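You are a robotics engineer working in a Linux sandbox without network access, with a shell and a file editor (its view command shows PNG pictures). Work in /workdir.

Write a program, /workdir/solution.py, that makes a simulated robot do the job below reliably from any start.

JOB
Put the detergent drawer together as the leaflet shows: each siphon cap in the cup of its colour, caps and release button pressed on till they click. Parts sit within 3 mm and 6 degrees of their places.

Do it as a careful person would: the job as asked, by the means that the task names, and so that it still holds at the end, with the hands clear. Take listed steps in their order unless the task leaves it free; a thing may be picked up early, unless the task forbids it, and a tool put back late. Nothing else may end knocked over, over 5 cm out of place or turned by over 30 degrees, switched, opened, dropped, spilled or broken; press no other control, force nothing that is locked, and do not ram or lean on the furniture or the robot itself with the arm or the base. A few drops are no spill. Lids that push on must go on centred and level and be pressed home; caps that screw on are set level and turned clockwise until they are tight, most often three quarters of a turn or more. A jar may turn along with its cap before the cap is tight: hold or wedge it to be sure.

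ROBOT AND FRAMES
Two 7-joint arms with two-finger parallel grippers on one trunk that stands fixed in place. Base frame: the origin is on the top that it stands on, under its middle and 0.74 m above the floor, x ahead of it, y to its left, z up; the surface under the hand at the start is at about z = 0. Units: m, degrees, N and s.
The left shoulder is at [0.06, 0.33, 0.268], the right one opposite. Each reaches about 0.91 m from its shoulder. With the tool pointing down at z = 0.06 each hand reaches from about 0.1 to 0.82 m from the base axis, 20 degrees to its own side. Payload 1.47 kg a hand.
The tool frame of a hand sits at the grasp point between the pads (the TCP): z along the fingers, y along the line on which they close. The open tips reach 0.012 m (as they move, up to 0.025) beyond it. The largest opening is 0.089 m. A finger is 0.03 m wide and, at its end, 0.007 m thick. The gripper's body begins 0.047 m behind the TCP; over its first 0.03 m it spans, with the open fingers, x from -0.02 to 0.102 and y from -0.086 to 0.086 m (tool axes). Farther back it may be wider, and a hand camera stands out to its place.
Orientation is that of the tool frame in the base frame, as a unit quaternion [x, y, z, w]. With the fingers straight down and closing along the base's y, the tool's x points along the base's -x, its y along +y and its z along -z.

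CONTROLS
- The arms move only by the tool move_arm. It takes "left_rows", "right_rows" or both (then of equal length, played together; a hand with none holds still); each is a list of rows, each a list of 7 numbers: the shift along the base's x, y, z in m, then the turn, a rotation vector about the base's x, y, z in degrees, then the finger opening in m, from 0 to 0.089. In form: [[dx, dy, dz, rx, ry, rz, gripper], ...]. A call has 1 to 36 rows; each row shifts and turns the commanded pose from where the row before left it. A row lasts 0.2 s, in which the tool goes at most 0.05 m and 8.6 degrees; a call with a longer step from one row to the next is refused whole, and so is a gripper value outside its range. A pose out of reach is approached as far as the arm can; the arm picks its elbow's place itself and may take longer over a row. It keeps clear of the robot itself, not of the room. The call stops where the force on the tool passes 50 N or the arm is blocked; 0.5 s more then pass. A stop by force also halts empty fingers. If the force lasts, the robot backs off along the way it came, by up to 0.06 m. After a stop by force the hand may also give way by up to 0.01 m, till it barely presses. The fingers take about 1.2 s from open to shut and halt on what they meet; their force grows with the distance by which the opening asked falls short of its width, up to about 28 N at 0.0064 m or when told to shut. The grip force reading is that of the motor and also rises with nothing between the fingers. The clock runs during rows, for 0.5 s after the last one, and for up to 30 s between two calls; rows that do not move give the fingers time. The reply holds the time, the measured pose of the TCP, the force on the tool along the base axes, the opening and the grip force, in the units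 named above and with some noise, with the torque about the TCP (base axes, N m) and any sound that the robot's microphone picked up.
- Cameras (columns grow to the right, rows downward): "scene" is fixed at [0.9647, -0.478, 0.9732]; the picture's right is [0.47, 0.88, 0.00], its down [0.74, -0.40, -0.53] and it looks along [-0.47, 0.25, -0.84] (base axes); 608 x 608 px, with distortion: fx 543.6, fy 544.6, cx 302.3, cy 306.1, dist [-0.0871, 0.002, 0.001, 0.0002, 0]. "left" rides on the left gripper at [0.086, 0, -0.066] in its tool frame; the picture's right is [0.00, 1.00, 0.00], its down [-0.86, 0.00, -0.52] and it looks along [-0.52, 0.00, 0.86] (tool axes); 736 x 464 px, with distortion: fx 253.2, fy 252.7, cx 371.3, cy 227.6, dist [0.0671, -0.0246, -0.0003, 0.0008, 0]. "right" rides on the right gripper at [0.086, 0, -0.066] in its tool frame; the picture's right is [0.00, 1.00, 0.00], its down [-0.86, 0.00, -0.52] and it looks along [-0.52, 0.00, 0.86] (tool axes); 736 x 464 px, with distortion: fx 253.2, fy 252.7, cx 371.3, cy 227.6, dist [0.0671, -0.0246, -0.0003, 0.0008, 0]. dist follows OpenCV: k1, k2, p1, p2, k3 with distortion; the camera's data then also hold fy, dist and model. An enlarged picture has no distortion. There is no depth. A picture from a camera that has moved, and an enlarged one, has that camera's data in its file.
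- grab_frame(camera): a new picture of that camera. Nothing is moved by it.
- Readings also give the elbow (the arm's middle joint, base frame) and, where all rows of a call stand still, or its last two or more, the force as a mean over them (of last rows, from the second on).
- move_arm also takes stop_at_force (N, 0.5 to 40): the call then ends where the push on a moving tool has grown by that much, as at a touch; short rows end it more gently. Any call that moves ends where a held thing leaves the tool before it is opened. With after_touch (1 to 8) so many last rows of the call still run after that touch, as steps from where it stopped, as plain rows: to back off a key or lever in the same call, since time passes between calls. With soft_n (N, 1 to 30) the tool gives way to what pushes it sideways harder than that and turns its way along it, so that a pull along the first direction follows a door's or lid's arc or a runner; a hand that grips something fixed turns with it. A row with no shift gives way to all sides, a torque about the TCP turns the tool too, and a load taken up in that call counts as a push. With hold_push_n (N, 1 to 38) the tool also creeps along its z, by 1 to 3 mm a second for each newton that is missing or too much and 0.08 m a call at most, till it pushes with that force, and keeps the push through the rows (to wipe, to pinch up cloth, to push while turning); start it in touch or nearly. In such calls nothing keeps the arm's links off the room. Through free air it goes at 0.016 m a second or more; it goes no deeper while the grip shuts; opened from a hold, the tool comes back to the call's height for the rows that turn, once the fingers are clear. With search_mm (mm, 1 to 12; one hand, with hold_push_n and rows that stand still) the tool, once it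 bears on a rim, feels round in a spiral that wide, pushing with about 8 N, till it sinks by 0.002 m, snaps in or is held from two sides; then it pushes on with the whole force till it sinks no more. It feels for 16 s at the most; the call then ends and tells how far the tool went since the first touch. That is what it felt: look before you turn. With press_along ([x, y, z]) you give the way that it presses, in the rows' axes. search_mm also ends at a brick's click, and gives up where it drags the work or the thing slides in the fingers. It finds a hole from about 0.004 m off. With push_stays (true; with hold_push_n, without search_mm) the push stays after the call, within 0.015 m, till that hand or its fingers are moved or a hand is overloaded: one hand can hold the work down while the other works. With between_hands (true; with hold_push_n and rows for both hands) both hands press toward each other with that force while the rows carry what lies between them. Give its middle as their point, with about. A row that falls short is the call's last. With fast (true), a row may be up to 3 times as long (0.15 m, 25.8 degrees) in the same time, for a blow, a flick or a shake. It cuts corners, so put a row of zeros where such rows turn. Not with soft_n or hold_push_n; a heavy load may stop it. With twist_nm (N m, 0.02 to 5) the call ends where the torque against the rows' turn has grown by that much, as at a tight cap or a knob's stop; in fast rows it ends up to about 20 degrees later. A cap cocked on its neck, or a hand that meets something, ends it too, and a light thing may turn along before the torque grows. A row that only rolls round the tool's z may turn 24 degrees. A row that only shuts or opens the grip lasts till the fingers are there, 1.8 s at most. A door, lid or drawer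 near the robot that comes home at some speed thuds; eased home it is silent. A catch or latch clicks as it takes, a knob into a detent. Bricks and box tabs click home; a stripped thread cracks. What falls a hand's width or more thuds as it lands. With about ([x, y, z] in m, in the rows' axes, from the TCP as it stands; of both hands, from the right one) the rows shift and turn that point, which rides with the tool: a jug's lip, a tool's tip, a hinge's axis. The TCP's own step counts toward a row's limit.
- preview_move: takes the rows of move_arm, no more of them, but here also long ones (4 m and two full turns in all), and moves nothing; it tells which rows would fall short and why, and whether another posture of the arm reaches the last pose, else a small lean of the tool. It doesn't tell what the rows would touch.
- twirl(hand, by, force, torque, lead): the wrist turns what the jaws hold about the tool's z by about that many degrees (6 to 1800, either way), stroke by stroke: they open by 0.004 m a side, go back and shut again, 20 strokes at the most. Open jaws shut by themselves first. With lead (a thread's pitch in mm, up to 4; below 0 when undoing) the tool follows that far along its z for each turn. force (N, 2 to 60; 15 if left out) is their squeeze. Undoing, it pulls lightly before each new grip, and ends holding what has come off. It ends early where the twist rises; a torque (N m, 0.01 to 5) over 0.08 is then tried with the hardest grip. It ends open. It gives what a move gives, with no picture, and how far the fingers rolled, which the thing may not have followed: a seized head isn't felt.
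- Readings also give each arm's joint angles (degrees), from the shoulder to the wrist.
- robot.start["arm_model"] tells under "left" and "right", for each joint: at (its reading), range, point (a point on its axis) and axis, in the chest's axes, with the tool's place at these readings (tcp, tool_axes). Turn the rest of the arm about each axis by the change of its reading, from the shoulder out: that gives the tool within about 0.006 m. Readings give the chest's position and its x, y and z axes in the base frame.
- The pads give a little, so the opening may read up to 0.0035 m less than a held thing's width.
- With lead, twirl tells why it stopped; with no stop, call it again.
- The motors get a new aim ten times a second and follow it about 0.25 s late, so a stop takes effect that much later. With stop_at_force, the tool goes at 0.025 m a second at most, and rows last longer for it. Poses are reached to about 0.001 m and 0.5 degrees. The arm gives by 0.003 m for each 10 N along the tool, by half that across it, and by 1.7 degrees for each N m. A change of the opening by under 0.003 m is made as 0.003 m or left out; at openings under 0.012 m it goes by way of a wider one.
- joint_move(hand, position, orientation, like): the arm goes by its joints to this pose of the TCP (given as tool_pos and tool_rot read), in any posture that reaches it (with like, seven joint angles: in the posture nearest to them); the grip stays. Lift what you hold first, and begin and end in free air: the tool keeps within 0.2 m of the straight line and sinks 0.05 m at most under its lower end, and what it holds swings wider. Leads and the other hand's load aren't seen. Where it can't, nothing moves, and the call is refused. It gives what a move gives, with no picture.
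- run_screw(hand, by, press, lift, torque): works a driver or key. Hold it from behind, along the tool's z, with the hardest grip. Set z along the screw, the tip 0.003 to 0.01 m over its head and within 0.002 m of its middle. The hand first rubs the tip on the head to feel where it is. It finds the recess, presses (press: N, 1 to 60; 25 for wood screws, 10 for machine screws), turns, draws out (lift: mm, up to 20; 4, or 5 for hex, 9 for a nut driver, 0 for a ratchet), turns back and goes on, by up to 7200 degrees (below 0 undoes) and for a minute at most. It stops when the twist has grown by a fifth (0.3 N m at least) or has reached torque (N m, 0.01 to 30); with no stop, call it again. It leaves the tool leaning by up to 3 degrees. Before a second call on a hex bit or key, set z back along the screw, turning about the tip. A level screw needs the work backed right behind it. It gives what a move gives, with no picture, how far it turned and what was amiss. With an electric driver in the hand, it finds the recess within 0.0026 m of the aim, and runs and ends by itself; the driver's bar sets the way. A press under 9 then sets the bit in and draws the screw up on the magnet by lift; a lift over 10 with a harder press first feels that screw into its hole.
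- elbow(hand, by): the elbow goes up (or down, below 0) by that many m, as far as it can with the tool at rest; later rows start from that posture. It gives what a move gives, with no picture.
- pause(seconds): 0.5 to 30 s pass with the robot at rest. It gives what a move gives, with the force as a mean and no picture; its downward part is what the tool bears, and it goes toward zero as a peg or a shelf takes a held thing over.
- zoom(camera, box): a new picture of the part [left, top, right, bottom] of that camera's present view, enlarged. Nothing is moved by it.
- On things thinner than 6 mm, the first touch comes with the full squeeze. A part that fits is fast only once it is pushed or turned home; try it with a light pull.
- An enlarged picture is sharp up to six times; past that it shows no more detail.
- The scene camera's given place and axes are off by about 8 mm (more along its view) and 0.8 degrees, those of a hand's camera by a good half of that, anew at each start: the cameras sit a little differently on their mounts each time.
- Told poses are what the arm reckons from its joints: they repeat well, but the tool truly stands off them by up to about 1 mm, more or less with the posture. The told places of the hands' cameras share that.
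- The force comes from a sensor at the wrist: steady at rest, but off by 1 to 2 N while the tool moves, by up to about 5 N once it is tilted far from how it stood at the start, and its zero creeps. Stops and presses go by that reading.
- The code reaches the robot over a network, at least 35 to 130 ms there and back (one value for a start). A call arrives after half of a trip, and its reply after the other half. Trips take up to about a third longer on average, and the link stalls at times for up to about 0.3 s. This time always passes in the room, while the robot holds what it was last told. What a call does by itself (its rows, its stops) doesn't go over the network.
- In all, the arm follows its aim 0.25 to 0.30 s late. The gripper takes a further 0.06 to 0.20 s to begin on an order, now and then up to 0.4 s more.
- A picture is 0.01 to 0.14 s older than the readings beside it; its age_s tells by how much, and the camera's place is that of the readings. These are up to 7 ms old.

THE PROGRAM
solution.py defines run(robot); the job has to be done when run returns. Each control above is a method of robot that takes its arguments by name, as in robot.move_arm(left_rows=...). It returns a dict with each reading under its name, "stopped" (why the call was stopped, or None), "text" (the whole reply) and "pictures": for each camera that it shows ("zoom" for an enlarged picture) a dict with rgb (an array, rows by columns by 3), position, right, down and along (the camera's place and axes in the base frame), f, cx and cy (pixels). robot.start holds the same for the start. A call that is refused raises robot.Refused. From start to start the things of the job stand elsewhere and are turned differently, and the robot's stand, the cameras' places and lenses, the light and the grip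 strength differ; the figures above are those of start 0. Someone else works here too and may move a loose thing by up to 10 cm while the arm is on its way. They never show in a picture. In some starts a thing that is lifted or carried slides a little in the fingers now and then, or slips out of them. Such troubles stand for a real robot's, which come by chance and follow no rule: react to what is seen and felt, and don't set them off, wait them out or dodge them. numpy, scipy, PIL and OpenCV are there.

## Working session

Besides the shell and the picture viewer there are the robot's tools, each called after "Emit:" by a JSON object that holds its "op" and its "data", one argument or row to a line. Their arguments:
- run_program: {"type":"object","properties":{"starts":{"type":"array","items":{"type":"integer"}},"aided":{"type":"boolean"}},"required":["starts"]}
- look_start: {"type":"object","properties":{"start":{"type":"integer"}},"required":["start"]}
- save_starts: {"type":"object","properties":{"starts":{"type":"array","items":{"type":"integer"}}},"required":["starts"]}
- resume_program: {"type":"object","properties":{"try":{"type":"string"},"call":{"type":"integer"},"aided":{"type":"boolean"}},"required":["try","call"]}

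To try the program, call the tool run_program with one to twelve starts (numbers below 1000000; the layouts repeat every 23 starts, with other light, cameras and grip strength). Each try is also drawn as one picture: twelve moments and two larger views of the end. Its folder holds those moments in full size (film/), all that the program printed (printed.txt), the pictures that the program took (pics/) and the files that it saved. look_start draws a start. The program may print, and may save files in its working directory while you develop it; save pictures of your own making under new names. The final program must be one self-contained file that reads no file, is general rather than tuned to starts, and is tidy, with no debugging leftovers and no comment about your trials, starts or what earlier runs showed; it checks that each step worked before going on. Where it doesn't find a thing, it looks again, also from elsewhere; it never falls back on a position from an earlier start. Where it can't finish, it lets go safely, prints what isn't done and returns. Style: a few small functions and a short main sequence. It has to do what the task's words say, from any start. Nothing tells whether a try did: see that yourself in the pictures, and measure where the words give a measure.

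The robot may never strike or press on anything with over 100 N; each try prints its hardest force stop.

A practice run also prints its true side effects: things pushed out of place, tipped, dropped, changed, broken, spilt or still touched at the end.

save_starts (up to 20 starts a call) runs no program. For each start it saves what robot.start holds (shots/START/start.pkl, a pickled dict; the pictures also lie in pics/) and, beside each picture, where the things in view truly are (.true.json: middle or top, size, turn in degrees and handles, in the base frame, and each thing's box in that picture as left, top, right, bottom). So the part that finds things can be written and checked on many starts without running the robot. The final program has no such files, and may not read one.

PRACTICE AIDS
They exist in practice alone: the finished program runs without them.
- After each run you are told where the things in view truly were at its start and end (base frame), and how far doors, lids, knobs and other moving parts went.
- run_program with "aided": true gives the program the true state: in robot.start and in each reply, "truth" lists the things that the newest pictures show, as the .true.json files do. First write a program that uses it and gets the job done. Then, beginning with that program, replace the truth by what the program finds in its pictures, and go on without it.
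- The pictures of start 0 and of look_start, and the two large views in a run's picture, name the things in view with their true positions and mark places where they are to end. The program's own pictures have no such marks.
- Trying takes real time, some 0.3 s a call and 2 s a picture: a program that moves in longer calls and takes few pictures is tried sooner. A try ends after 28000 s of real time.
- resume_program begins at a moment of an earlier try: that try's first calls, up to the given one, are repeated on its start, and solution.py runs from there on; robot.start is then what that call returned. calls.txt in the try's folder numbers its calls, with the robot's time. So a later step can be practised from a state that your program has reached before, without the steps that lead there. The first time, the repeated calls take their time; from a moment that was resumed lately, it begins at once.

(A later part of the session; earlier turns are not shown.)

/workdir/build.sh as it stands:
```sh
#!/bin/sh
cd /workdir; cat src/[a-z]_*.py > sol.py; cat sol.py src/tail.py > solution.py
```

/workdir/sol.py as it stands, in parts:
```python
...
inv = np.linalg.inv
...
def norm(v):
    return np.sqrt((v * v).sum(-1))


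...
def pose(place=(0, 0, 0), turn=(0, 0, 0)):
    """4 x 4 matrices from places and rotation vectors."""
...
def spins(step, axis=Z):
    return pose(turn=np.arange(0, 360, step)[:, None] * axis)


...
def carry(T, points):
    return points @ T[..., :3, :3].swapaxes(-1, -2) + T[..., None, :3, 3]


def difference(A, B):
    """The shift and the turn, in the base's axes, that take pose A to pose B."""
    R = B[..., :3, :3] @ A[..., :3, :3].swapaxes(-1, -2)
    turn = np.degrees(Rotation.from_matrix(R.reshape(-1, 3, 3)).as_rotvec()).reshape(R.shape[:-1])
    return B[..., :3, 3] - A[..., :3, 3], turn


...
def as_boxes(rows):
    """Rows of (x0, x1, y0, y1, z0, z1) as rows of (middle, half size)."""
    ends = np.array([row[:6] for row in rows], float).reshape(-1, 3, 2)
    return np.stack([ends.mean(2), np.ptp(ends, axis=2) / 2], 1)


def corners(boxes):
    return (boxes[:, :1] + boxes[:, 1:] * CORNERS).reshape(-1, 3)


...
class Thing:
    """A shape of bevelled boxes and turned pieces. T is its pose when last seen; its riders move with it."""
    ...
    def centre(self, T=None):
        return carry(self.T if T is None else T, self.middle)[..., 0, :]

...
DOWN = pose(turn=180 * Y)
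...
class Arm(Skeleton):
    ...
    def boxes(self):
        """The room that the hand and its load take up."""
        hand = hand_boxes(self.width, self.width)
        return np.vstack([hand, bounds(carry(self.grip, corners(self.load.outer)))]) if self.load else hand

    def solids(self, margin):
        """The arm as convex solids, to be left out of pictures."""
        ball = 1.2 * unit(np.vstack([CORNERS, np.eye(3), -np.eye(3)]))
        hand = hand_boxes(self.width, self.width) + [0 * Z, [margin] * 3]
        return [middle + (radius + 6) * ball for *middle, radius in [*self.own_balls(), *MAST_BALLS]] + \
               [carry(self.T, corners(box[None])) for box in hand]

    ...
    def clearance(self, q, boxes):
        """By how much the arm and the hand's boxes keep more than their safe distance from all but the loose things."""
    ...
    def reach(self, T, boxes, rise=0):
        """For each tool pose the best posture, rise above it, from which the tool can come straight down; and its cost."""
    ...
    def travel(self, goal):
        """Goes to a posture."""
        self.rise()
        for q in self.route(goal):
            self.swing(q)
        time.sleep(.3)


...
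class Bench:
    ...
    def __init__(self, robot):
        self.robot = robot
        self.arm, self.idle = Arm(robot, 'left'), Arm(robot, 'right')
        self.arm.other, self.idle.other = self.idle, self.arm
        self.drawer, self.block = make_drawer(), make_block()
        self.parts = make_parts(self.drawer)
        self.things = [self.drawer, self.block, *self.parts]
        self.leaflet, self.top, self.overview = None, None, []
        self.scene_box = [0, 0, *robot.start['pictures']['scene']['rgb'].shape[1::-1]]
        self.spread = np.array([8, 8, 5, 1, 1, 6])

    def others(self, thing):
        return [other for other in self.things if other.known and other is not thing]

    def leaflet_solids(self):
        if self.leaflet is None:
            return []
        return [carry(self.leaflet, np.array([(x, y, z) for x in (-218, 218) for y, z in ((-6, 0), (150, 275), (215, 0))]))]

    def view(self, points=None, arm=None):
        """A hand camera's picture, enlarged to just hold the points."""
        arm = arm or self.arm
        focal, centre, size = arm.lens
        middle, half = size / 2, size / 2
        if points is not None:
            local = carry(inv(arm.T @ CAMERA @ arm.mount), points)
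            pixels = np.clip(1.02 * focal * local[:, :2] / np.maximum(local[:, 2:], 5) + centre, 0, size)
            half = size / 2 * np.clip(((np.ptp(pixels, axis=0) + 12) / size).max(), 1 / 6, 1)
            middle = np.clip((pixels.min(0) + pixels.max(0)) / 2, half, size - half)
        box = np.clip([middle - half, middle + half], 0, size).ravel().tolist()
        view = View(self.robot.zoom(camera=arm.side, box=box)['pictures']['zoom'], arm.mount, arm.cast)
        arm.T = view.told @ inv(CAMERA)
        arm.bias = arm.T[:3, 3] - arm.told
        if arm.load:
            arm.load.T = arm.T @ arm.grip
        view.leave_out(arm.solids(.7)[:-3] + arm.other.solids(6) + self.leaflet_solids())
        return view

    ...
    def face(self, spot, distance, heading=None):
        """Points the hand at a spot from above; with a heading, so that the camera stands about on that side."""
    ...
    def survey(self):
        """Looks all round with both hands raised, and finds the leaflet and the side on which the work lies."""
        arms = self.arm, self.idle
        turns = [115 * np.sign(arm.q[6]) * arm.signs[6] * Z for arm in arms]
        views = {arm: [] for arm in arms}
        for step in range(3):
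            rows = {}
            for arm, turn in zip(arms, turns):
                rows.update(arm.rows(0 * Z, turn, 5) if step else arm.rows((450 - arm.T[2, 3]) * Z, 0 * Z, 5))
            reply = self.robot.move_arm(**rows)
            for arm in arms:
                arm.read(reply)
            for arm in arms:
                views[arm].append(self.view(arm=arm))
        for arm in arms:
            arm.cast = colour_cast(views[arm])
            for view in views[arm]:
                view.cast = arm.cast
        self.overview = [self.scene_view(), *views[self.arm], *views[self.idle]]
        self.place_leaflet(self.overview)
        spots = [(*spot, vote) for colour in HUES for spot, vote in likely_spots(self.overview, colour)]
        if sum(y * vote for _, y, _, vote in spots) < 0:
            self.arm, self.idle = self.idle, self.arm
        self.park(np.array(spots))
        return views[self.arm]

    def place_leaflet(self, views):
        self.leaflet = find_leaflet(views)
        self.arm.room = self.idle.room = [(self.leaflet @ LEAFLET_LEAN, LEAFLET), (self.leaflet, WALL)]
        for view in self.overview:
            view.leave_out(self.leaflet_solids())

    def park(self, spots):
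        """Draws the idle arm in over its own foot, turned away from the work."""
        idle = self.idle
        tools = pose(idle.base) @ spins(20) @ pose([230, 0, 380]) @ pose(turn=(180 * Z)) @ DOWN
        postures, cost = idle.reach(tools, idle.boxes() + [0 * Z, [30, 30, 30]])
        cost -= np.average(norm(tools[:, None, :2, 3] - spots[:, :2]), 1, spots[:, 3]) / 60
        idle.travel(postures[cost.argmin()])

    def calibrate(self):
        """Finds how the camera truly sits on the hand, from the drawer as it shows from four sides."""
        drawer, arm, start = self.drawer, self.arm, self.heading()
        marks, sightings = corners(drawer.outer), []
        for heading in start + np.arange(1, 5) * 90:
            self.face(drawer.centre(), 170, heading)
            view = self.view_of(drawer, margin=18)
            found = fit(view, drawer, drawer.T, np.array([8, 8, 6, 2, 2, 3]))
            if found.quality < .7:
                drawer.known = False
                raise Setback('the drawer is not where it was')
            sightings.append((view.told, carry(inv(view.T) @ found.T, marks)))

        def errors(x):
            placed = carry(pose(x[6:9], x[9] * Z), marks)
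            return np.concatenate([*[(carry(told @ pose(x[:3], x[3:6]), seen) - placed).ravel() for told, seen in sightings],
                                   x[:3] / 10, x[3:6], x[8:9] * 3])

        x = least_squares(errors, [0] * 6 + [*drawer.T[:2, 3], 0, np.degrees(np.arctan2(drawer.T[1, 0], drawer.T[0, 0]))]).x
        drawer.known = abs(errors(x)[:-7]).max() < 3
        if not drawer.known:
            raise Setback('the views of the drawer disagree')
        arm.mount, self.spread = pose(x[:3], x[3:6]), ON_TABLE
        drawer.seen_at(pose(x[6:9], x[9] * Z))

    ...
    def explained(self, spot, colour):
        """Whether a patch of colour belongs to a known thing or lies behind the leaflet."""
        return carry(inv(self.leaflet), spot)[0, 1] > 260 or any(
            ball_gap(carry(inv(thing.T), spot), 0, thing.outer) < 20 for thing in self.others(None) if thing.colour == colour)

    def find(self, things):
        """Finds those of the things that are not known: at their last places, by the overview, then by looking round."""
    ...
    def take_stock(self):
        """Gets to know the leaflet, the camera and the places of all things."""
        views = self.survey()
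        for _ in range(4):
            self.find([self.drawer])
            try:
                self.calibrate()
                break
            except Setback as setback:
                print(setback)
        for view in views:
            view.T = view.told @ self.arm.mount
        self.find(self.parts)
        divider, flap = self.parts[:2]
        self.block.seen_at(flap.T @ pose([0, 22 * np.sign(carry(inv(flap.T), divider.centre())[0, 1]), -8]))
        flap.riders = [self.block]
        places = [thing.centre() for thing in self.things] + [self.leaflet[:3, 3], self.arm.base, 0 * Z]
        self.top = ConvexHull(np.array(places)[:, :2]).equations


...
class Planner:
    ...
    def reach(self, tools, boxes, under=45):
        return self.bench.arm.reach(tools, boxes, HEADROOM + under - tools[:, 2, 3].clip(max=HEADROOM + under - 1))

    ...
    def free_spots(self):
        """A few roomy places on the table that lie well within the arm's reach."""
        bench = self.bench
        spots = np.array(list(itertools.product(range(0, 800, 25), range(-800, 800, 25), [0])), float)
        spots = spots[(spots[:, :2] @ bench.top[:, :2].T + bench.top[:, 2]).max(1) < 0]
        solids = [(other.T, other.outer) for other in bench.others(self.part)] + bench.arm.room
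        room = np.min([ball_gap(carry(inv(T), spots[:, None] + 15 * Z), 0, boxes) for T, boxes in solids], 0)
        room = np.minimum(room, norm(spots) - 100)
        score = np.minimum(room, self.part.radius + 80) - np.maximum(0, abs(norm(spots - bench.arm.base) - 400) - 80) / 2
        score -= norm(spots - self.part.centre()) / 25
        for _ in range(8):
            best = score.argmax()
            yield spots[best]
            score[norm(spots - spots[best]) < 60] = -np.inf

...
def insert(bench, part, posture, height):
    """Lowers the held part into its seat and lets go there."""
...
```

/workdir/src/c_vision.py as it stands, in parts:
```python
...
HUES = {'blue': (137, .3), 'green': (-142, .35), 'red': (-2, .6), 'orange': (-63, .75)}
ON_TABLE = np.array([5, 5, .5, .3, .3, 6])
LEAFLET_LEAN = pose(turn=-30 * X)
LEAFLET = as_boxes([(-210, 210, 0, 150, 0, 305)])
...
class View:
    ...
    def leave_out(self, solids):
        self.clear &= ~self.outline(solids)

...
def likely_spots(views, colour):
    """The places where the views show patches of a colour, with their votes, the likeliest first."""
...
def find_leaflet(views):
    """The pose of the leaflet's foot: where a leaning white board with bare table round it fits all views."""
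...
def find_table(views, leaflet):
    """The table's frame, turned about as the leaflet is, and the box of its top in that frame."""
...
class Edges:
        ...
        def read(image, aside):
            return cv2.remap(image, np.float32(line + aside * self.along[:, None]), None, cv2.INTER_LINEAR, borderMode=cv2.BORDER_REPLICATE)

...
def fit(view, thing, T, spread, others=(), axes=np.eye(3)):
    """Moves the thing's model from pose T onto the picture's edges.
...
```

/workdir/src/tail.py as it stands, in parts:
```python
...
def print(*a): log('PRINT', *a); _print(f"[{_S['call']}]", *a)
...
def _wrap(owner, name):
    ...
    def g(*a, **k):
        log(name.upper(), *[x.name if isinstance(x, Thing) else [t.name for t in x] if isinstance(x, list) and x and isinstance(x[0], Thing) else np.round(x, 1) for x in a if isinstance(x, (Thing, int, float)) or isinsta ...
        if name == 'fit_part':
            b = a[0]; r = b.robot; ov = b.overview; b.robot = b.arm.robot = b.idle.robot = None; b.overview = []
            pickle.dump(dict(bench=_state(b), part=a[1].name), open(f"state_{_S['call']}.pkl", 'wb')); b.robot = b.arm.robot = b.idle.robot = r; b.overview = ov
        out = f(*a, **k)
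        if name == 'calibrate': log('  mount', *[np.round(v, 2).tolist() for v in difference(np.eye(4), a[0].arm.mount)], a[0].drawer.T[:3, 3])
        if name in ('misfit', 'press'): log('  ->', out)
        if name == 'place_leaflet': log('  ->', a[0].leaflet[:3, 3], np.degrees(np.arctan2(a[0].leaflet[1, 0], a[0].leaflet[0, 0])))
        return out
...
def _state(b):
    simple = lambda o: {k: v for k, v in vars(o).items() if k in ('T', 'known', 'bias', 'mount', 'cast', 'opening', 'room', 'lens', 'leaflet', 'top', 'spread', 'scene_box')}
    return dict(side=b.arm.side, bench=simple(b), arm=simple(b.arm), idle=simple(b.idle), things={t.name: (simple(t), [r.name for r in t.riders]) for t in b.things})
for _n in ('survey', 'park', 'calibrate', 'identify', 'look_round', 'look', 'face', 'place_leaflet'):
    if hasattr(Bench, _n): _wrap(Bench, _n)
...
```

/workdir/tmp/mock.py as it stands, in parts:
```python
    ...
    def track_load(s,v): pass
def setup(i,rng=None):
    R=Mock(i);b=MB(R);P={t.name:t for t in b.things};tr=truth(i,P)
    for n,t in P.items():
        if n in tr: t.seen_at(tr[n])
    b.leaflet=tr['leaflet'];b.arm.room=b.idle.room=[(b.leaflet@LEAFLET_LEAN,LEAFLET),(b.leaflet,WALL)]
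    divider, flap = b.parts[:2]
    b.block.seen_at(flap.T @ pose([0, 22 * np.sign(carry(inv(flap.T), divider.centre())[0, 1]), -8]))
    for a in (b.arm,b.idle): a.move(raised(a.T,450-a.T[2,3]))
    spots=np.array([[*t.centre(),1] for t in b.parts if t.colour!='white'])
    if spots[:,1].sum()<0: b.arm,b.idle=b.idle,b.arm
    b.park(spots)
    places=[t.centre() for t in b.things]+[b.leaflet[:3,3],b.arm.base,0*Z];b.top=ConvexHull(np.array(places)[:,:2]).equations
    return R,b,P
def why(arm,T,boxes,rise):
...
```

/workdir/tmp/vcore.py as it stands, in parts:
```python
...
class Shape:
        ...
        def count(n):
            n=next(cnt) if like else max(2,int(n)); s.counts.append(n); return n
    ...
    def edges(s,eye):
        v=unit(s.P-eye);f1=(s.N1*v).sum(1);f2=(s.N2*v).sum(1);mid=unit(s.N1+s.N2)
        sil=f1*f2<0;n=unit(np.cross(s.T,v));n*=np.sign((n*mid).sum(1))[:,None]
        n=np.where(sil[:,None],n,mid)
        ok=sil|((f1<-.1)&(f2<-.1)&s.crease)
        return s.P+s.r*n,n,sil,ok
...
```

```bash
cd /workdir && cat > tmp/sub.py <<'EOF'
def sub(f,a,b):
    s=open(f).read(); assert s.count(a)==1,(f,a,s.count(a)); open(f,'w').write(s.replace(a,b))
def between(f,a,b,new):
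    s=open(f).read(); i=s.index(a); j=s.index(b,i+1) if b else len(s); open(f,'w').write(s[:i]+new+s[j:])
A,B,C,D,E,F,TL=['/workdir/src/'+n+'.py' for n in('a_base','b_robot','c_vision','d_scene','e_plan','f_job','tail')]
EOF
python3 - <<'EOF'
import sys; sys.path.insert(0,'tmp')
from sub import *
sub(D,"self.leaflet, self.top, self.overview = None, None, []","self.leaflet, self.table, self.overview = None, None, []")
sub(D,"def view(self, points=None, arm=None):","def view(self, points=None, arm=None, with_leaflet=False):")
sub(D,"arm.other.solids(6) + self.leaflet_solids())","arm.other.solids(6) + ([] if with_leaflet else self.leaflet_solids()))")
sub(D,"        self.place_leaflet(self.overview)\n        spots = [(*spot, vote) for colour in HUES for spot, vote in likely_spots(self.overview, colour)]\n",
"""        self.leaflet = find_leaflet(self.overview)
        for view in self.overview:
            view.leave_out(self.leaflet_solids())
        self.table = find_table(self.overview, self.leaflet)
        self.fence()
        spots = [(*spot, vote) for colour in HUES for spot, vote in likely_spots(self.overview, colour) if self.inside(spot) > 0]
""")
between(D,"    def place_leaflet","    def park",'''    def inside(self, spots):
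        """How far the spots lie within the table's edges."""
        frame, ((middle, half),) = self.table
        return (half - abs(carry(inv(frame), spots) - middle))[:, :2].min(1)

    def fence(self):
        """Tells the arms where the leaflet, the wall behind the table and the neighbouring benches are."""
        frame, top = self.table
        (left, *_), (right, back, _) = corners(top)[[0, -1]]
        walls = as_boxes([(-3000, 3000, back - 15, 3000, 0, 3000), (-3000, left - 250, -3000, 3000, 0, 3000),
                          (right + 250, 3000, -3000, 3000, 0, 3000)])
        self.arm.room = self.idle.room = [(self.leaflet @ LEAFLET_LEAN, LEAFLET), (frame, walls)]

    def measure_leaflet(self):
        """Corrects the leaflet's place from close by."""
        board = Thing('leaflet', 'white', [(-210, 210, 0, 2, 0, 305, 0)])
        self.face(carry(self.leaflet, -40 * Y)[0], 300)
        found = fit(self.view(with_leaflet=True), board, self.leaflet @ LEAFLET_LEAN, ON_TABLE * [2, 2, 1, 1, 1, .5], self.others(None))
        if found.quality > .6:
            self.leaflet = found.T @ inv(LEAFLET_LEAN)
            self.fence()

''')
sub(D,'''belongs to a known thing or lies behind the leaflet."""
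        return carry(inv(self.leaflet), spot)[0, 1] > 260 or any(''','''belongs to a known thing or lies off the table."""
        return self.inside(spot)[0] < 0 or any(''')
sub(D,"""        places = [thing.centre() for thing in self.things] + [self.leaflet[:3, 3], self.arm.base, 0 * Z]
        self.top = ConvexHull(np.array(places)[:, :2]).equations
""","")
sub(D,"        self.find(self.parts)\n","        self.measure_leaflet()\n        self.find(self.parts)\n")
sub(E,"spots = spots[(spots[:, :2] @ bench.top[:, :2].T + bench.top[:, 2]).max(1) < 0]","spots = spots[bench.inside(spots) > self.part.radius + 100]")
sub(TL,"'face', 'place_leaflet')","'face', 'fence', 'measure_leaflet')")
sub(TL,"name == 'place_leaflet'","name == 'fence'")
sub(TL,"'leaflet', 'top',","'leaflet', 'table',")
M='tmp/mock.py'
sub(M,"b.arm.room=b.idle.room=[(b.leaflet@LEAFLET_LEAN,LEAFLET),(b.leaflet,WALL)]","b.table=TABLES.get(i%23) or (pose(b.leaflet[:3,3],np.round(difference(np.eye(4),b.leaflet)[1]/45)*45),as_boxes([(-720,720,-530,310,0,0)]));b.fence()")
sub(M,"    places=[t.centre() for t in b.things]+[b.leaflet[:3,3],b.arm.base,0*Z];b.top=ConvexHull(np.array(places)[:,:2]).equations\n","")
sub(M,"def setup(","TABLES=pickle.load(open('tmp/tables.pkl','rb'))\ndef setup(")
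EOF
./build.sh; cat > tmp/p5.py <<'EOF'
from mock import *
for i in [*range(13),36,*range(14,23)]:
    try:
        R,b,P=setup(i);a=b.idle;a.clearance(a.q,a.boxes());print(i,a.side,a.T[:3,3].round(),a.q.round(),a.gaps[:,0].round(),R.jm,round(R.clock))
    except Setback as e: print(i,e)
EOF
python3 tmp/p5.py
```

```text
0 left [100. 557. 380.] [-80. -46.  -0. 129.  -0.  97.  -0.] [104. 159. 186. 153. 600. 938.  96.  72.] 2 8
   !! row short right [456.32  79.9  449.38] [  45.2    41.84    4.12   17.48   -3.2   120.47 -133.24]
1 right [-170. -330.  380.] [148. -50.  16. 129.  13. 100. -19.] [223. 160. 154. 153. 477. 666.  10.  48.] 2 9
2 left [ 20. 557. 380.] [-100.  -46.    0.  129.    0.   97.    0.] [121. 159. 186. 153. 265. 499.  90.  58.] 4 12
3 right [ -55. -529.  380.] [-88. -50. -16. 129. -13. 100.  19.] [ 74. 160. 179. 153. 359. 670. 133.  78.] 2 9
4 left [-170.  330.  380.] [-140.  -52.  -20.  129.  -16.  101.   24.] [149. 161. 178. 153. 182. 508.  81.  47.] 4 13
5 left [-170.  330.  380.] [-140.  -52.  -20.  129.  -16.  101.   24.] [149. 161. 178. 153. 262. 594. 110.  77.] 4 13
6 right [ -55. -529.  380.] [-120.  -46.   -0.  129.   -0.   97.    0.] [171. 159. 186. 153. 538. 848. 107.  58.] 3 10
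7 right [-156. -251.  380.] [160. -46.  -0. 129.  -0.  97.   0.] [154. 159. 131. 153. 333. 481.  26. 114.] 2 7
8 left [-170.  330.  380.] [-140.  -52.  -20.  129.  -16.  101.   24.] [149. 161. 178. 153. 275. 590.  79.  45.] 4 13
9 left [-55. 529. 380.] [-120.  -46.   -0.  129.   -0.   97.    0.] [171. 159. 186. 153. 206. 506. 121.  86.] 4 12
10 left [-170.  330.  380.] [-140.  -52.  -20.  129.  -16.  101.   24.] [149. 161. 178. 153. 269. 582.  79.  46.] 4 12
11 left [-170.  330.  380.] [-140.  -52.  -20.  129.  -16.  101.   24.] [149. 161. 178. 153. 264. 598. 120.  94.] 4 12
   !! row short left [456.38 -78.39 450.22] [  44.53   41.24    6.74   18.39   -5.19  120.1  -132.92]
12 left [100. 557. 380.] [-80. -46.  -0. 129.  -0.  97.  -0.] [104. 159. 186. 153. 588. 926. 122.  98.] 2 8
   !! row short left [455.25 -83.22 449.42] [  45.57   43.21    4.64   15.13   -3.75  121.51 -132.89]
36 left [-55. 529. 380.] [-88. -50. -16. 129. -13. 100.  19.] [ 74. 160. 179. 153. 236. 510. 138.  83.] 4 12
14 left [ 20. 557. 380.] [-100.  -46.    0.  129.    0.   97.    0.] [121. 159. 186. 153. 261. 522.  89.  58.] 4 11
15 right [-156. -409.  380.] [-120.  -52.  -20.  129.  -16.  101.   24.] [147. 161. 178. 153. 248. 598.  88.  46.] 4 13
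16 right [  20. -557.  380.] [-100.  -46.    0.  129.    0.   97.    0.] [121. 159. 186. 153. 258. 514.  73.  42.] 4 11
17 left [-156.  251.  380.] [ 116.  -22.   29.  110. -169.  -89.  163.] [134. 187. 131. 153. 474. 513.  32.  67.] 4 13
18 left [-156.  409.  380.] [-120.  -52.  -20.  129.  -16.  101.   24.] [147. 161. 178. 153. 250. 603.  93.  41.] 4 11
19 right [-170. -330.  380.] [148. -50.  16. 129.  13. 100. -19.] [223. 160. 154. 153. 280. 542.   2.  60.] 2 7
   !! row short left [454.11 -88.41 449.91] [  46.22   44.59    4.54   12.79   -3.89  122.34 -132.56]
20 left [-55. 529. 380.] [-88. -50. -16. 129. -13. 100.  19.] [ 74. 160. 179. 153. 267. 544. 103.  48.] 4 12
21 left [-156.  251.  380.] [ 116.  -22.   29.  110. -169.  -89.  163.] [134. 187. 131. 153. 401. 474.  63.  99.] 4 13
22 right [-156. -251.  380.] [120. -52.  20. 129.  16. 101. -24.] [171. 161. 131. 153. 438. 530.  28.  82.] 2 8
```

```bash
cd /workdir && python3 - <<'EOF'
import sys; sys.path.insert(0,'tmp')
from sub import *
between(D,"        tools = pose(idle.base) @ spins(20)","    def calibrate",'''        tools = (pose(idle.base) @ spins(20)[:, None] @ pose([200, 0, 380]) @ spins(90) @ DOWN).reshape(-1, 4, 4)
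        postures, cost = idle.reach(tools, idle.boxes())
        cost += 2 * np.exp(-abs(idle.clearance(postures, idle.boxes())) / 40) + 2 * (postures[:, 5] < 0)
        cost += np.exp((400 - norm(tools[:, None, :2, 3] - spots[:, :2])) / 100) @ spots[:, 3] / spots[:, 3].mean()
        idle.travel(postures[cost.argmin()])

''')
sub(D,"back - 15,","back - 30,")
EOF
./build.sh; python3 tmp/p5.py | grep -v '!!'
```

```text
0 left [ 95. 527. 380.] [-41. -57. -17. 131. -15. 104. -65.] [102. 157. 119. 153. 596. 867.  72. 108.] 2 6
1 right [  25. -527.  380.] [ -61.  -57.  -17.  131.  -15.  104. -155.] [ 69. 157. 152. 153. 432. 618.  64.  51.] 4 11
2 left [-128.  398.  380.] [-121.  -57.  -17.  131.  -15.  104.  -65.] [150. 157. 119. 153. 249. 545. 131. 127.] 4 12
3 right [ -93. -459.  380.] [-109.  -55.  -14.  131.  -12.  103.   20.] [107. 156. 153. 153. 350. 660. 121. 100.] 4 12
4 left [-40. 503. 380.] [ -81.  -57.  -17.  131.  -15.  104. -155.] [ 45. 157. 152. 153. 209. 416.  53.  47.] 4 12
5 left [-128.  398.  380.] [-121.  -57.  -17.  131.  -15.  104. -155.] [150. 157. 152. 153. 273. 560.  91.  85.] 3 9
6 right [ -93. -459.  380.] [-109.  -55.  -14.  131.  -12.  103.   20.] [107. 156. 153. 153. 518. 857. 177. 149.] 3 10
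7 right [ -40. -503.  380.] [ -81.  -57.  -17.  131.  -15.  104. -155.] [ 45. 157. 152. 153. 291. 521.  58.  52.] 4 10
8 left [-140.  330.  380.] [-141.  -57.  -17.  131.  -15.  104.  -65.] [157. 157. 119. 153. 257. 515.  64.  67.] 3 11
9 left [-93. 459. 380.] [-109.  -55.  -14.  131.  -12.  103.   20.] [107. 156. 153. 153. 195. 501. 111. 108.] 4 13
10 left [-140.  330.  380.] [-141.  -57.  -17.  131.  -15.  104.   25.] [157. 157. 152. 153. 245. 554.  71.  67.] 4 12
11 left [-128.  398.  380.] [-121.  -57.  -17.  131.  -15.  104. -155.] [150. 157. 152. 153. 277. 565. 109. 103.] 4 11
12 left [ 95. 527. 380.] [-49. -55. -14. 131. -12. 103. -70.] [ 88. 156. 120. 153. 584. 854. 106. 135.] 2 8
36 left [-93. 459. 380.] [-109.  -55.  -14.  131.  -12.  103.   20.] [107. 156. 153. 153. 217. 524. 121. 105.] 4 12
14 left [-128.  398.  380.] [-121.  -57.  -17.  131.  -15.  104. -155.] [150. 157. 152. 153. 241. 527. 118. 112.] 4 12
15 right [ -40. -503.  380.] [-120.  -52.   -0.  132.   -0.  100.    0.] [164. 155. 159. 153. 247. 551.  73.  53.] 4 11
16 right [ -93. -459.  380.] [-101.  -57.  -17.  131.  -15.  104. -155.] [ 78. 157. 152. 153. 248. 502. 112. 107.] 4 10
17 left [248. 262. 380.] [ -11.  -55.   14.  131.   12.  103. -110.] [165. 156. 107. 153. 375. 245.  48.  53.] 1 6
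18 left [-93. 459. 380.] [-101.  -57.  -17.  131.  -15.  104. -155.] [ 78. 157. 152. 153. 245. 508.  88.  97.] 4 11
19 right [  25. -527.  380.] [ -61.  -57.  -17.  131.  -15.  104. -155.] [ 69. 157. 152. 153. 237. 415.  72.  41.] 2 8
20 left [-93. 459. 380.] [-101.  -57.  -17.  131.  -15.  104.  -65.] [ 78. 157. 119. 153. 251. 521. 120.  85.] 3 10
21 left [-140.  330.  380.] [-141.  -57.  -17.  131.  -15.  104. -155.] [157. 157. 152. 153. 243. 505.  66.  69.] 4 12
22 right [  25. -527.  380.] [ -61.  -57.  -17.  131.  -15.  104. -155.] [ 69. 157. 152. 153. 354. 537.  36.  41.] 2 8
```

Emit:
{"op": "run_program", "data": {
  "starts": [9],
  "aided": true
}}

```text
start 9: the program ran to its end; ended at 385 s after 335 calls; force stops 0; side effects: none; picture: runs/013_start9/film.png
truly, at the start (base frame, m): detergent drawer middle [0.332, -0.294, 0.023], turned -43.0 degrees; drawer divider middle [0.637, -0.346, 0.036], turned -45.0 degrees; liquid flap middle [0.606, -0.377, 0.035], turned 45.0 degrees; softener cup middle [0.481, -0.438, 0.016], turned -12.0 degrees; bleach cup middle [0.258, -0.417, 0.016], turned -69.0 degrees; cup cover middle [0.132, -0.193, 0.009], turned -35.0 degrees; drawer front middle [0.155, 0.048, 0.029], turned 53.0 degrees; blue siphon cap middle [0.459, -0.247, 0.008], turned -135.0 degrees; green siphon cap middle [0.342, -0.603, 0.008], turned 89.0 degrees; release button middle [0.201, -0.055, 0.009], turned 42.0 degrees; leaflet middle [0.489, -0.019, 0.133], turned -47.0 degrees; slotted block middle [0.621, -0.361, 0.01], turned -45.0 degrees
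truly, at the end (base frame, m): detergent drawer middle [0.332, -0.292, 0.023], turned -43.0 degrees; drawer divider middle [0.335, -0.294, 0.032], turned -43.0 degrees; liquid flap middle [0.344, -0.344, 0.031], turned -42.0 degrees; softener cup middle [0.319, -0.24, 0.02], turned -43.0 degrees; bleach cup middle [0.379, -0.284, 0.037], turned -43.0 degrees; cup cover middle [0.132, -0.193, 0.009], turned -35.0 degrees; drawer front middle [0.155, 0.048, 0.029], turned 53.0 degrees; blue siphon cap middle [0.459, -0.247, 0.008], turned -135.0 degrees; green siphon cap middle [0.342, -0.603, 0.008], turned 89.0 degrees; release button middle [0.201, -0.055, 0.009], turned 42.0 degrees; leaflet middle [0.489, -0.019, 0.133], turned -47.0 degrees
[205] green cup: stopped (right hand): the held thing left the tool; the commanded pose is now the measured one
[251] green cup: it found no way there; nothing moved
[263] green cup: the green cup is not where it was put
[269] green cup: the green cup is not where it was put
[275] green cup: the green cup is not where it was put
[281] green cup: no way to press the green cup
[287] green cup: the green cup is not where it was put
[293] green cup: the green cup is not where it was put
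[299] green cup: no way to press the green cup
[318] green cup: no way to press the green cup
[321] green cup: no way to take the green cup
[325] green cup: no way to press the green cup
[329] green cup: no way to press the green cup
[333] green cup: no way to press the green cup
[334] not done: green cup
clock 385.2 calls 335 pics 168
```

```bash
cd /workdir; sed -i 's/ left joints allow[^/]*\///; s/ right joints allow.*\]//' runs/013_start9/log.txt; sed -n 10,175p runs/013_start9/log.txt | cut -c1-210
```

```text
[   9    5.5]  zoom right pic 6 [  0   0 736 464]
[  10    5.5]  zoom scene pic 7 [  0   0 608 608]
[  10    5.5] FENCE
[  10    5.5]   -> [422.3 -91.1   0. ] -46.41769949937295
[  10    5.5] PARK
[  11   12.5]  joint_move l dq1.9 q[ 65 -11  29  71  10 121 124] -> p [-26.1   3.7 546.9] F [-0.4  0.   0.4] w88.9 g0.1 
[  12   14.3]  joint_move l dq1.3 q[ 13 -48  23 108   2 121 138] -> p [165.8 192.  478.1] F [ 0.  -0.1  0.3] w88.9 g0.1 
[  13   16.1]  joint_move l dq2.3 q[-40 -84  18 144  -7 121 152] -> p [ 90.9 360.4 349.3] F [ 0.2 -0.6  0.3] w88.9 g0.1 
[  14   17.8]  joint_move l dq1.8 q[-63 -56 -17 131 -14 104 114] -> p [ 24.5 526.6 379.5] F [-0.2 -0.2 -0.1] w88.9 g0.0 
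[  14   17.8] FACE [ 322.6 -285.8   18. ] 260
[  15   20.4]  joint_move r dq0.5 q[ 10 -43   0 145   0  78 -35] -> p [ 320.2 -285.3  277.6] F [-0.3  0.  -0.1] w88.9 g0.0 
[  15   20.4] IDENTIFY ['drawer'] [ 322.6 -285.8   18. ]
[  16   20.4]  zoom right pic 8 [158   0 584 269]
[  16   20.4]    rec drawer q0.92 e1733 c[ 330.3 -297.    23.7] yaw-44.1 z[0.0, -0.01, 1.0] ERR[-1.7 -3.   0.7] yaw-43.0 tilt0
[  16   20.4]       rivals [(953, 245)]
[  16   20.4] CALIBRATE
[  16   20.4] FACE [ 330.3 -297.    23.7] 170 134.8
[  17   23.9]  joint_move r dq0.4 q[  36  -44  -26  156  -20   66 -110] -> p [ 328.4 -296.3  192.9] F [0.2 0.1 0. ] w88.9 g0.0 
[  18   23.9]  zoom right pic 9 [121   0 617 313]
[  18   23.9]    fit drawer q0.88 e1267 c[ 335.5 -296.3   23.6] yaw-44.1 z[0.01, 0.01, 1.0] d[ 5.2  0.7 -0.1] r[-1.   0.6  0. ] ERR[ 3.5 -2.3  0.6] yaw-43.0 tilt0
[  18   23.9] FACE [ 330.3 -297.    23.7] 170 224.8
[  19   26.9]  joint_move r dq1.5 q[-15 -31  18 144 -90   4 -86] -> p [ 533.5 -252.7  370.4] F [-1.   0.1 -2.1] w88.9 g0.0 
[  20   29.1]  joint_move r dq2.2 q[ -66  -17   62  131 -162  -59  -60] -> p [ 328.2 -296.5  193.6] F [ 0.1 -0.1  0. ] w88.9 g0.0 
[  21   29.1]  zoom right pic 10 [180  56 558 294]
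[  21   29.1]    fit drawer q0.93 e1694 c[ 334.4 -292.1   23.5] yaw-44.0 z[-0.0, 0.01, 1.0] d[ 4.1  4.9 -0.2] r[-1.2 -0.1  0. ] ERR[2.4 1.9 0.5] yaw-43.0 tilt0
[  21   29.1] FACE [ 330.3 -297.    23.7] 170 314.8
[  22   32.1]  joint_move r dq1.7 q[-14 -31  17 144 -90   4   4] -> p [ 533.3 -250.7  365.8] F [-0.8  0.4 -1.7] w88.9 g0.0 
[  23   34.3]  joint_move r dq2.9 q[ 33 -43 -23 156 -18  66  68] -> p [ 326.7 -295.8  193.5] F [0.3 0.4 0.1] w88.9 g0.0 
[  24   34.3]  zoom right pic 11 [118   0 616 314]
[  24   34.3]    fit drawer q0.86 e1251 c[ 330.  -292.7   24.1] yaw-44.1 z[-0.0, -0.0, 1.0] d[-0.3  4.3  0.4] r[-0.6 -0.3 -0. ] ERR[-2.   1.3  1.1] yaw-43.0 tilt0
[  24   34.3] FACE [ 330.3 -297.    23.7] 170 404.8
[  25   37.6]  joint_move r dq1.1 q[ 32 -43 -23 156 -17  65 -23] -> p [ 327.5 -296.2  193.5] F [ 0.2  0.1 -0.2] w88.9 g0.1 
[  26   37.6]  zoom right pic 12 [181  56 560 295]
[  26   37.6]    fit drawer q0.93 e1842 c[ 331.  -297.1   23.5] yaw-44.0 z[0.0, -0.01, 1.0] d[ 0.7 -0.1 -0.3] r[-0.1  0.2  0. ] ERR[-1.  -3.1  0.5] yaw-43.0 tilt0
[  26   37.6]   mount [-2.58, -3.86, -1.15] [-0.2, 0.4, 0.29] [ 335.2 -297.     0. ]
[  26   37.6] MEASURE_LEAFLET
[  26   37.6] FACE [ 393.3 -118.7    0. ] 300
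[  27   39.8]  joint_move r dq0.9 q[ 32 -17   1 122   0  74 -12] -> p [ 391.5 -118.3  299.5] F [ 0.2 -0.2 -0.4] w88.9 g0.1 
[  28   39.8]  zoom right pic 13 [  0   0 736 464]
[  28   39.8]    fit leaflet q1.00 e578 c[474.6 -35.1 132.4] yaw-47.6 z[0.37, 0.33, 0.87] d[-3.5  2.8  0.9] r[ 0.2 -0.2 -1.2] ERR[-14.4 -16.1  -0.6] yaw-47.0 tilt0
[  28   39.8] FENCE
[  28   39.8]   -> [418.1 -86.7   0.5] -47.600654101805276
[  28   39.8] FACE [ 647.6 -348.5   18. ] 260
[  29   42.9]  joint_move r dq0.7 q[-2 22  0 80  0 78 -2] -> p [ 645.2 -346.9  277.8] F [ 0.  -0.1 -0.2] w88.9 g0.0 
[  29   42.9] IDENTIFY ['divider', 'cover', 'front'] [ 647.6 -348.5   18. ]
[  30   42.9]  zoom right pic 14 [238  60 505 228]
[  30   42.9]    rec divider q0.77 e288 c[ 637.4 -345.7   35.6] yaw134.6 z[0.0, 0.0, 1.0] ERR[ 0.4  0.3 -0.4] yaw-45.0 tilt0
[  30   42.9]       rivals []
[  30   42.9]    rec cover q0.53 e32 c[ 662.3 -360.6   19.9] yaw-45.3 z[0.61, 0.61, -0.51] ERR[ 530.3 -167.6   10.9] yaw-35.0 tilt0
[  30   42.9]       rivals [(22, 46), (5, 151), (0, 192), (-59, 91), (-63, 216)]
[  30   42.9]    rec front q0.52 e19 c[ 609.5 -340.2   29.2] yaw-135.4 z[-0.01, -0.01, 1.0] ERR[ 454.5 -388.2    0.2] yaw53.0 tilt0
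[  30   42.9]       rivals [(-29, 90), (-33, 64), (-53, 76), (-95, 199), (-175, 151)]
[  30   42.9] FACE [155.1  50.9  18. ] 260
[  31   47.1]  joint_move r dq0.9 q[ 41 -20  31 125  10  72  23] -> p [150.9  52.4 277.4] F [ 0.3  0.7 -0.5] w88.9 g0.0 
[  31   47.1] IDENTIFY ['cover', 'front'] [155.1  50.9  18. ]
[  32   47.1]  zoom right pic 15 [223  49 521 236]
[  32   47.1]    rec cover q0.58 e75 c[153.9  46.3  20.2] yaw142.4 z[0.52, 0.67, -0.53] ERR[ 21.9 239.3  11.2] yaw-35.0 tilt0
[  32   47.1]       rivals [(72, 150), (-35, 148), (-36, 49)]
[  32   47.1]    rec front q0.81 e341 c[156.2  47.1  28.8] yaw52.4 z[0.0, 0.01, 1.0] ERR[ 1.2 -0.9 -0.2] yaw53.0 tilt0
[  32   47.1]       rivals [(264, 152), (238, 142)]
[  32   47.1] FACE [ 483.  -446.5   18. ] 260
[  33   51.5]  joint_move r dq0.7 q[-15  -8  -1 117   0  71  30] -> p [ 479.8 -445.2  277.7] F [ 0.3  0.2 -0.4] w88.9 g0.0 
[  33   51.5] IDENTIFY ['cover'] [ 483.  -446.5   18. ]
[  34   51.5]  zoom right pic 16 [224  48 518 233]
[  34   51.5]    rec cover nothing
[  34   51.5] FACE [509.9 176.3  18. ] 260
[  35   55.5]  joint_move r dq1.1 q[ 44  14  30  76 -33  92  19] -> p [356.9 128.9 410.7] F [ 0.1  0.7 -1.2] w88.9 g0.1 
[  36   57.1]  joint_move r dq2.6 q[ 66  54  24  47 -56  98  -7] -> p [363.4 259.2 216.6] F [-0.1  1.1 -1.6] w88.9 g0.0 
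[  36   57.1] IDENTIFY ['cover'] [509.9 176.3  18. ]
[  37   57.1]  zoom right pic 17 [253  76 492 226]
[  37   57.1]    rec cover nothing
[  37   57.1] FACE [ 153.4 -269.    18. ] 260
[  38   61.2]  joint_move r dq1.9 q[ 52 -13  12 102 -29 101  -6] -> p [322.6 -58.7 431.4] F [ 0.3  0.6 -1.3] w88.9 g0.0 
[  39   63.5]  joint_move r dq1.3 q[ 41 -80  -3 157  -2 104  -5] -> p [ 151.9 -267.8  277.8] F [ 0.5  0.  -0.1] w88.9 g0.0 
[  39   63.5] IDENTIFY ['cover'] [ 153.4 -269.    18. ]
[  40   63.5]  zoom right pic 18 [226  52 518 236]
[  40   63.5]    rec cover q0.62 e97 c[ 136.4 -194.9    8.4] yaw-35.0 z[0.16, -0.11, -0.98] ERR[ 4.4 -1.9 -0.6] yaw-35.0 tilt0
[  40   63.5]       rivals [(70, 154), (-41, 152), (-43, 53), (-67, 152), (-76, 53)]
[  40   63.5] FACE [ 611.8 -381.2   18. ] 260
[  41   67.8]  joint_move r dq1.4 q[-4 15 -1 90  0 75 84] -> p [ 611.  -380.7  277.6] F [ 0.   0.1 -0.3] w88.9 g0.0 
[  41   67.8] IDENTIFY ['flap'] [ 611.8 -381.2   18. ]
[  42   67.8]  zoom right pic 19 [304 110 440 195]
[  42   67.8]    rec flap q0.70 e75 c[ 606.7 -375.9   34.7] yaw134.6 z[-0.01, -0.02, 1.0] ERR[ 0.7  1.1 -0.3] yaw45.0 tilt0
[  42   67.8]       rivals []
[  42   67.8] IDENTIFY ['blue cup', 'blue cap'] [ 459.  -253.9   18. ]
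[  43   67.8]  zoom right pic 20 [415 197 540 276]
[  43   67.8]    rec blue cup nothing
[  43   67.8]    rec blue cap q0.90 e120 c[ 461.7 -246.1    8.9] yaw43.2 z[0.71, 0.71, -0.0] ERR[2.7 0.9 0.9] yaw-135.0 tilt90
[  43   67.8]       rivals [(106, 50)]
[  43   67.8] IDENTIFY ['blue cup'] [ 480.5 -442.9   18. ]
[  44   67.8]  zoom right pic 21 [401  35 591 155]
[  44   67.8]    rec blue cup q0.97 e442 c[ 481.3 -436.3   16.2] yaw-12.6 z[-0.0, 0.0, 1.0] ERR[0.3 1.7 0.2] yaw-12.0 tilt0
[  44   67.8]       rivals [(356, 96), (319, 62), (316, 86)]
[  44   67.8] FACE [ 341.1 -604.9   18. ] 260
[  45   72.0]  joint_move r dq1.3 q[-43 -17  -1 126   0  71  46] -> p [ 338.4 -604.7  277.7] F [0.3 0.2 0.2] w88.9 g0.0 
[  45   72.0] IDENTIFY ['green cup', 'green cap'] [ 341.1 -604.9   18. ]
[  46   72.0]  zoom right pic 22 [299 108 442 198]
[  46   72.0]    rec green cup q0.26 e-107 c[ 351.9 -621.6   28. ] yaw-176.1 z[-1.0, 0.03, 0.0] ERR[  93.9 -204.6   12. ] yaw-69.0 tilt0
[  46   72.0]       rivals [(-107, 77), (-108, 62), (-109, 65), (-134, 101), (-134, 102)]
[  46   72.0]    rec green cap q0.97 e136 c[ 343.  -602.6    8. ] yaw89.8 z[-0.03, -1.0, 0.0] ERR[ 1.   0.4 -0. ] yaw89.0 tilt90
[  46   72.0]       rivals [(98, 48), (-43, 50), (-51, 54)]
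[  46   72.0] FACE [ 261.8 -418.4   18. ] 260
[  47   76.2]  joint_move r dq0.4 q[-24 -54   0 150   0  84  21] -> p [ 259.9 -418.3  277.7] F [ 0.   0.1 -0.4] w88.9 g0.0 
[  47   76.2] IDENTIFY ['green cup'] [ 261.8 -418.4   18. ]
[  48   76.2]  zoom right pic 23 [276  91 466 211]
[  48   76.2]    rec green cup q0.97 e441 c[ 258.9 -417.    15.9] yaw-69.7 z[-0.0, -0.0, 1.0] ERR[ 0.9 -0.  -0.1] yaw-69.0 tilt0
[  48   76.2]       rivals [(372, 77), (267, 62), (266, 65), (182, 56), (178, 56)]
[  48   76.2] FACE [210.1 -55.3  18. ] 260
[  49   79.5]  joint_move r dq0.5 q[ 20 -40  32 137  20  79  41] -> p [208.6 -54.2 278.4] F [ 0.2  0.1 -0.4] w88.9 g0.1 
[  49   79.5] IDENTIFY ['button'] [210.1 -55.3  18. ]
[  50   79.5]  zoom right pic 24 [310 116 433 193]
[  50   79.5]    rec button q0.93 e118 c[201.5 -55.8   9.4] yaw-142.6 z[-0.76, -0.66, -0.0] ERR[ 0.5 -0.8  0.4] yaw42.0 tilt90
[  50   79.5]       rivals [(71, 34)]
[  50   79.5] LOOK_ROUND cover 0
[  50   79.5] FACE [ 310. -165.    0.] 330 -0.2
[  51   81.4]  joint_move r dq0.7 q[ 12 -37  15 132   9  84  23] -> p [ 308.7 -165.   330.4] F [ 0.2  0.5 -0.2] w88.9 g0.1 
[  52   81.4]  zoom right pic 25 [  0   0 736 464]
[  52   81.4] FACE [ 310. -165.    0.] 330 180.0
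[  53   85.8]  joint_move r dq2.2 q[  74  -41  -27  131  -18   87 -126] -> p [ 308.2 -164.5  329.7] F [ 0.1  0.1 -0.5] w88.9 g0.1 
[  54   85.8]  zoom right pic 26 [  0   0 736 464]
[  55   85.8]  zoom scene pic 27 [  0   0 608 608]
[  55   85.8] FACE [ 165.2 -208.8   18. ] 260
[  56   88.1]  joint_move r dq0.4 q[  49  -68    0  154    0   94 -131] -> p [ 163.3 -208.5  278.4] F [0.2 0.2 0.2] w88.9 g0.0 
[  56   88.1] IDENTIFY ['cover'] [ 165.2 -208.8   18. ]
[  57   88.1]  zoom right pic 28 [266  83 478 216]
[  57   88.1]    rec cover q0.88 e441 c[ 133.7 -193.2    9.6] yaw-35.6 z[-0.0, 0.0, 1.0] ERR[ 1.7 -0.2  0.6] yaw-35.0 tilt0
[  57   88.1]       rivals [(190, 150), (137, 141), (129, 63), (-60, 55), (-74, 151)]
[  57   88.1] FIT_PART divider
[  57   88.1] PICK_UP
[  57   88.1] APPROACH
[  58   93.1]  joint_move r dq1.1 q[ 25 -21  -1 126   0  75 -88] -> p [ 396.4 -180.3  299.4] F [ 0.  -0.1 -0.3] w88.9 g0.0 
[  59   94.8]  joint_move r dq0.3 q[ -2  26   0  98   0  56 -46] -> p [ 636.1 -345.5  135. ] F [-0.1  0.   0.3] w88.9 g0.1 
[  59   94.8] LOOK divider
[  59   94.8] IDENTIFY ['divider'] [ 637.4 -345.7   35.6]
[  60   94.8]  zoom right pic 29 [ 92   0 655 355]
[  60   94.8]    rec divider q0.99 e423 c[ 637.8 -346.    35.2] yaw134.6 z[0.0, 0.0, 1.0] ERR[ 0.8 -0.  -0.8] yaw-45.0 tilt0
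[  60   94.8]       rivals [(-36, 105)]
[  61   97.3]  move_arm r n1 d[0. 0. 0.] r[-0.  0.  0.] o40.0  -> p [ 635.8 -345.7  135.4] F [0.  0.4 0.1] w40.2 g0.1
[  62   98.5]  move_arm r n3 d[  0.2   0.2 -40.1] r[ 0.  -0.  -0.1] o40.0  -> p [ 636.1 -345.7   95.6] F [0.1 0.4 0.2] w40.2 g0.1
[  63   98.5]  zoom right pic 30 [149 113 599 397]
[  63   98.5]    fit divider q0.96 e392 c[ 637.7 -346.1   34.9] yaw134.6 z[0.0, 0.0, 1.0] d[-0.1 -0.1 -0.3] r[-0.1  0.   0. ] ERR[ 0.7 -0.1 -1.1] yaw-45.0 tilt0
[  64   99.4]  move_arm r n1 d[-0.1 -0.  -0.2] r[-0.1 -0.1  0. ] o40.0  -> p [ 635.9 -345.7   95.1] F [0.2 0.2 0.1] w40.2 g0.2
[  65  101.0]  move_arm r n5 d[  0.1  -0.  -20.3] r[-0.1  0.  -0.1] o40.0 stop_at_force=5 -> p [ 635.9 -345.9   74.3] F [0.2 0.1 0.2] w40.2 g0.0
[  66  102.4]  move_arm r n1 d[0. 0. 0.] r[0. 0. 0.] o0.0  -> p [ 636.  -345.9   74.5] F [0.3 0.3 0.6] w32.0 g28.1
[  67  103.6]  move_arm r n3 d[ 0.  0. 20.] r[0. 0. 0.] o0.0  -> p [ 635.6 -344.7   93.7] F [ 0.1  0.4 -0.5] w32.0 g28.0
[  68  105.0]  move_arm r n4 d[ 0.   0.  64.4] r[0. 0. 0.] o0.0  -> p [ 635.5 -345.3  158.9] F [ 0.4  0.2 -0.4] w32.0 g28.5
[  69  105.0]  zoom right pic 31 [112 116 637 447]
[  69  105.0]    fit divider q0.88 e388 c[ 637.8 -345.3  119.3] yaw134.5 z[0.01, 0.0, 1.0] d[ 0.5 -0.   0.3] r[ 0.   0.1 -0.1] ERR[ 1.8 -0.3 -0.7] yaw-45.0 tilt0
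[  69  105.0] INSERT divider
[  70  107.2]  joint_move r dq0.5 q[  7 -35   0 160   0  55 -39] -> p [ 332.4 -297.1  157.5] F [ 0.   0.3 -0.3] w32.0 g27.7 
[  70  107.2] LINE_UP divider 47
[  71  107.2]  zoom right pic 32 [181  75 552 308]
[  71  107.2]    fit drawer q0.91 e1369 c[ 332.8 -294.8   22.6] yaw-44.1 z[-0.0, -0.0, 1.0] d[ 0.1 -0.3 -0.4] r[ 0.  -0.1  0. ] ERR[ 0.8 -0.8 -0.4] yaw-43.0 tilt0
[  72  107.2]  zoom right pic 33 [111 115 639 448]
[  72  107.2]    fit divider q0.89 e325 c[ 335.2 -298.   117.9] yaw136.0 z[0.0, -0.0, 1.0] d[-0.  -0.3 -0.2] r[ 0.2 -0.1  0.1] ERR[ 1.2 -1.  -1.1] yaw-43.0 tilt0
[  73  109.0]  move_arm r n3 d[  0.1   0.7 -39.3] r[ 0.  -0.1 -0.1] o0.0  -> p [ 332.4 -297.1  118.3] F [ 0.   0.1 -0.5] w32.0 g27.8
[  74  109.0]  zoom right pic 34 [132  66 598 359]
[  74  109.0]    fit drawer q0.90 e1304 c[ 332.8 -294.5   22.4] yaw-44.1 z[-0.0, -0.0, 1.0] d[-0.   0.3 -0.2] r[ 0.  -0.1  0. ] ERR[ 0.8 -0.5 -0.6] yaw-43.0 tilt0
[  75  109.0]  zoom right pic 35 [113 115 638 447]
[  75  109.0]    fit divider q0.93 e423 c[ 334.5 -297.5   74.6] yaw135.6 z[0.01, 0.0, 1.0] d[-0.1 -0.  -4.1] r[-0.2  0.2 -0.4] ERR[ 1.5 -0.5 -1.4] yaw-44.0 tilt0
[  76  110.1]  move_arm r n1 d[0.5 0.3 3.9] r[ 0.3 -0.4  0.3] o0.0  -> p [ 333.5 -296.3  122.8] F [ 0.   0.  -0.8] w32.0 g27.7
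[  77  110.1]  zoom right pic 36 [142  72 589 354]
[  77  110.1]    fit drawer q0.91 e1336 c[ 332.7 -294.6   22.4] yaw-44.0 z[-0.0, -0.0, 1.0] d[-0.1 -0.1 -0.1] r[-0. -0.  0.] ERR[ 0.7 -0.6 -0.6] yaw-43.0 tilt0
[  78  110.1]  zoom right pic 37 [120 115 629 436]
[  78  110.1]    fit divider q0.92 e429 c[ 336.3 -296.7   79. ] yaw135.5 z[-0.0, -0.01, 1.0] d[ 0.2 -0.2  0. ] r[ 0.2  0.1 -0.2] ERR[ 1.3 -0.7 -1. ] yaw-44.0 tilt1
[  79  111.2]  move_arm r n1 d[-1.1 -0.1 -0.6] r[-0.3  0.1  0.5] o0.0  -> p [ 332.3 -296.3  121.5] F [ 0.2  0.4 -0.5] w32.0 g28.0
```

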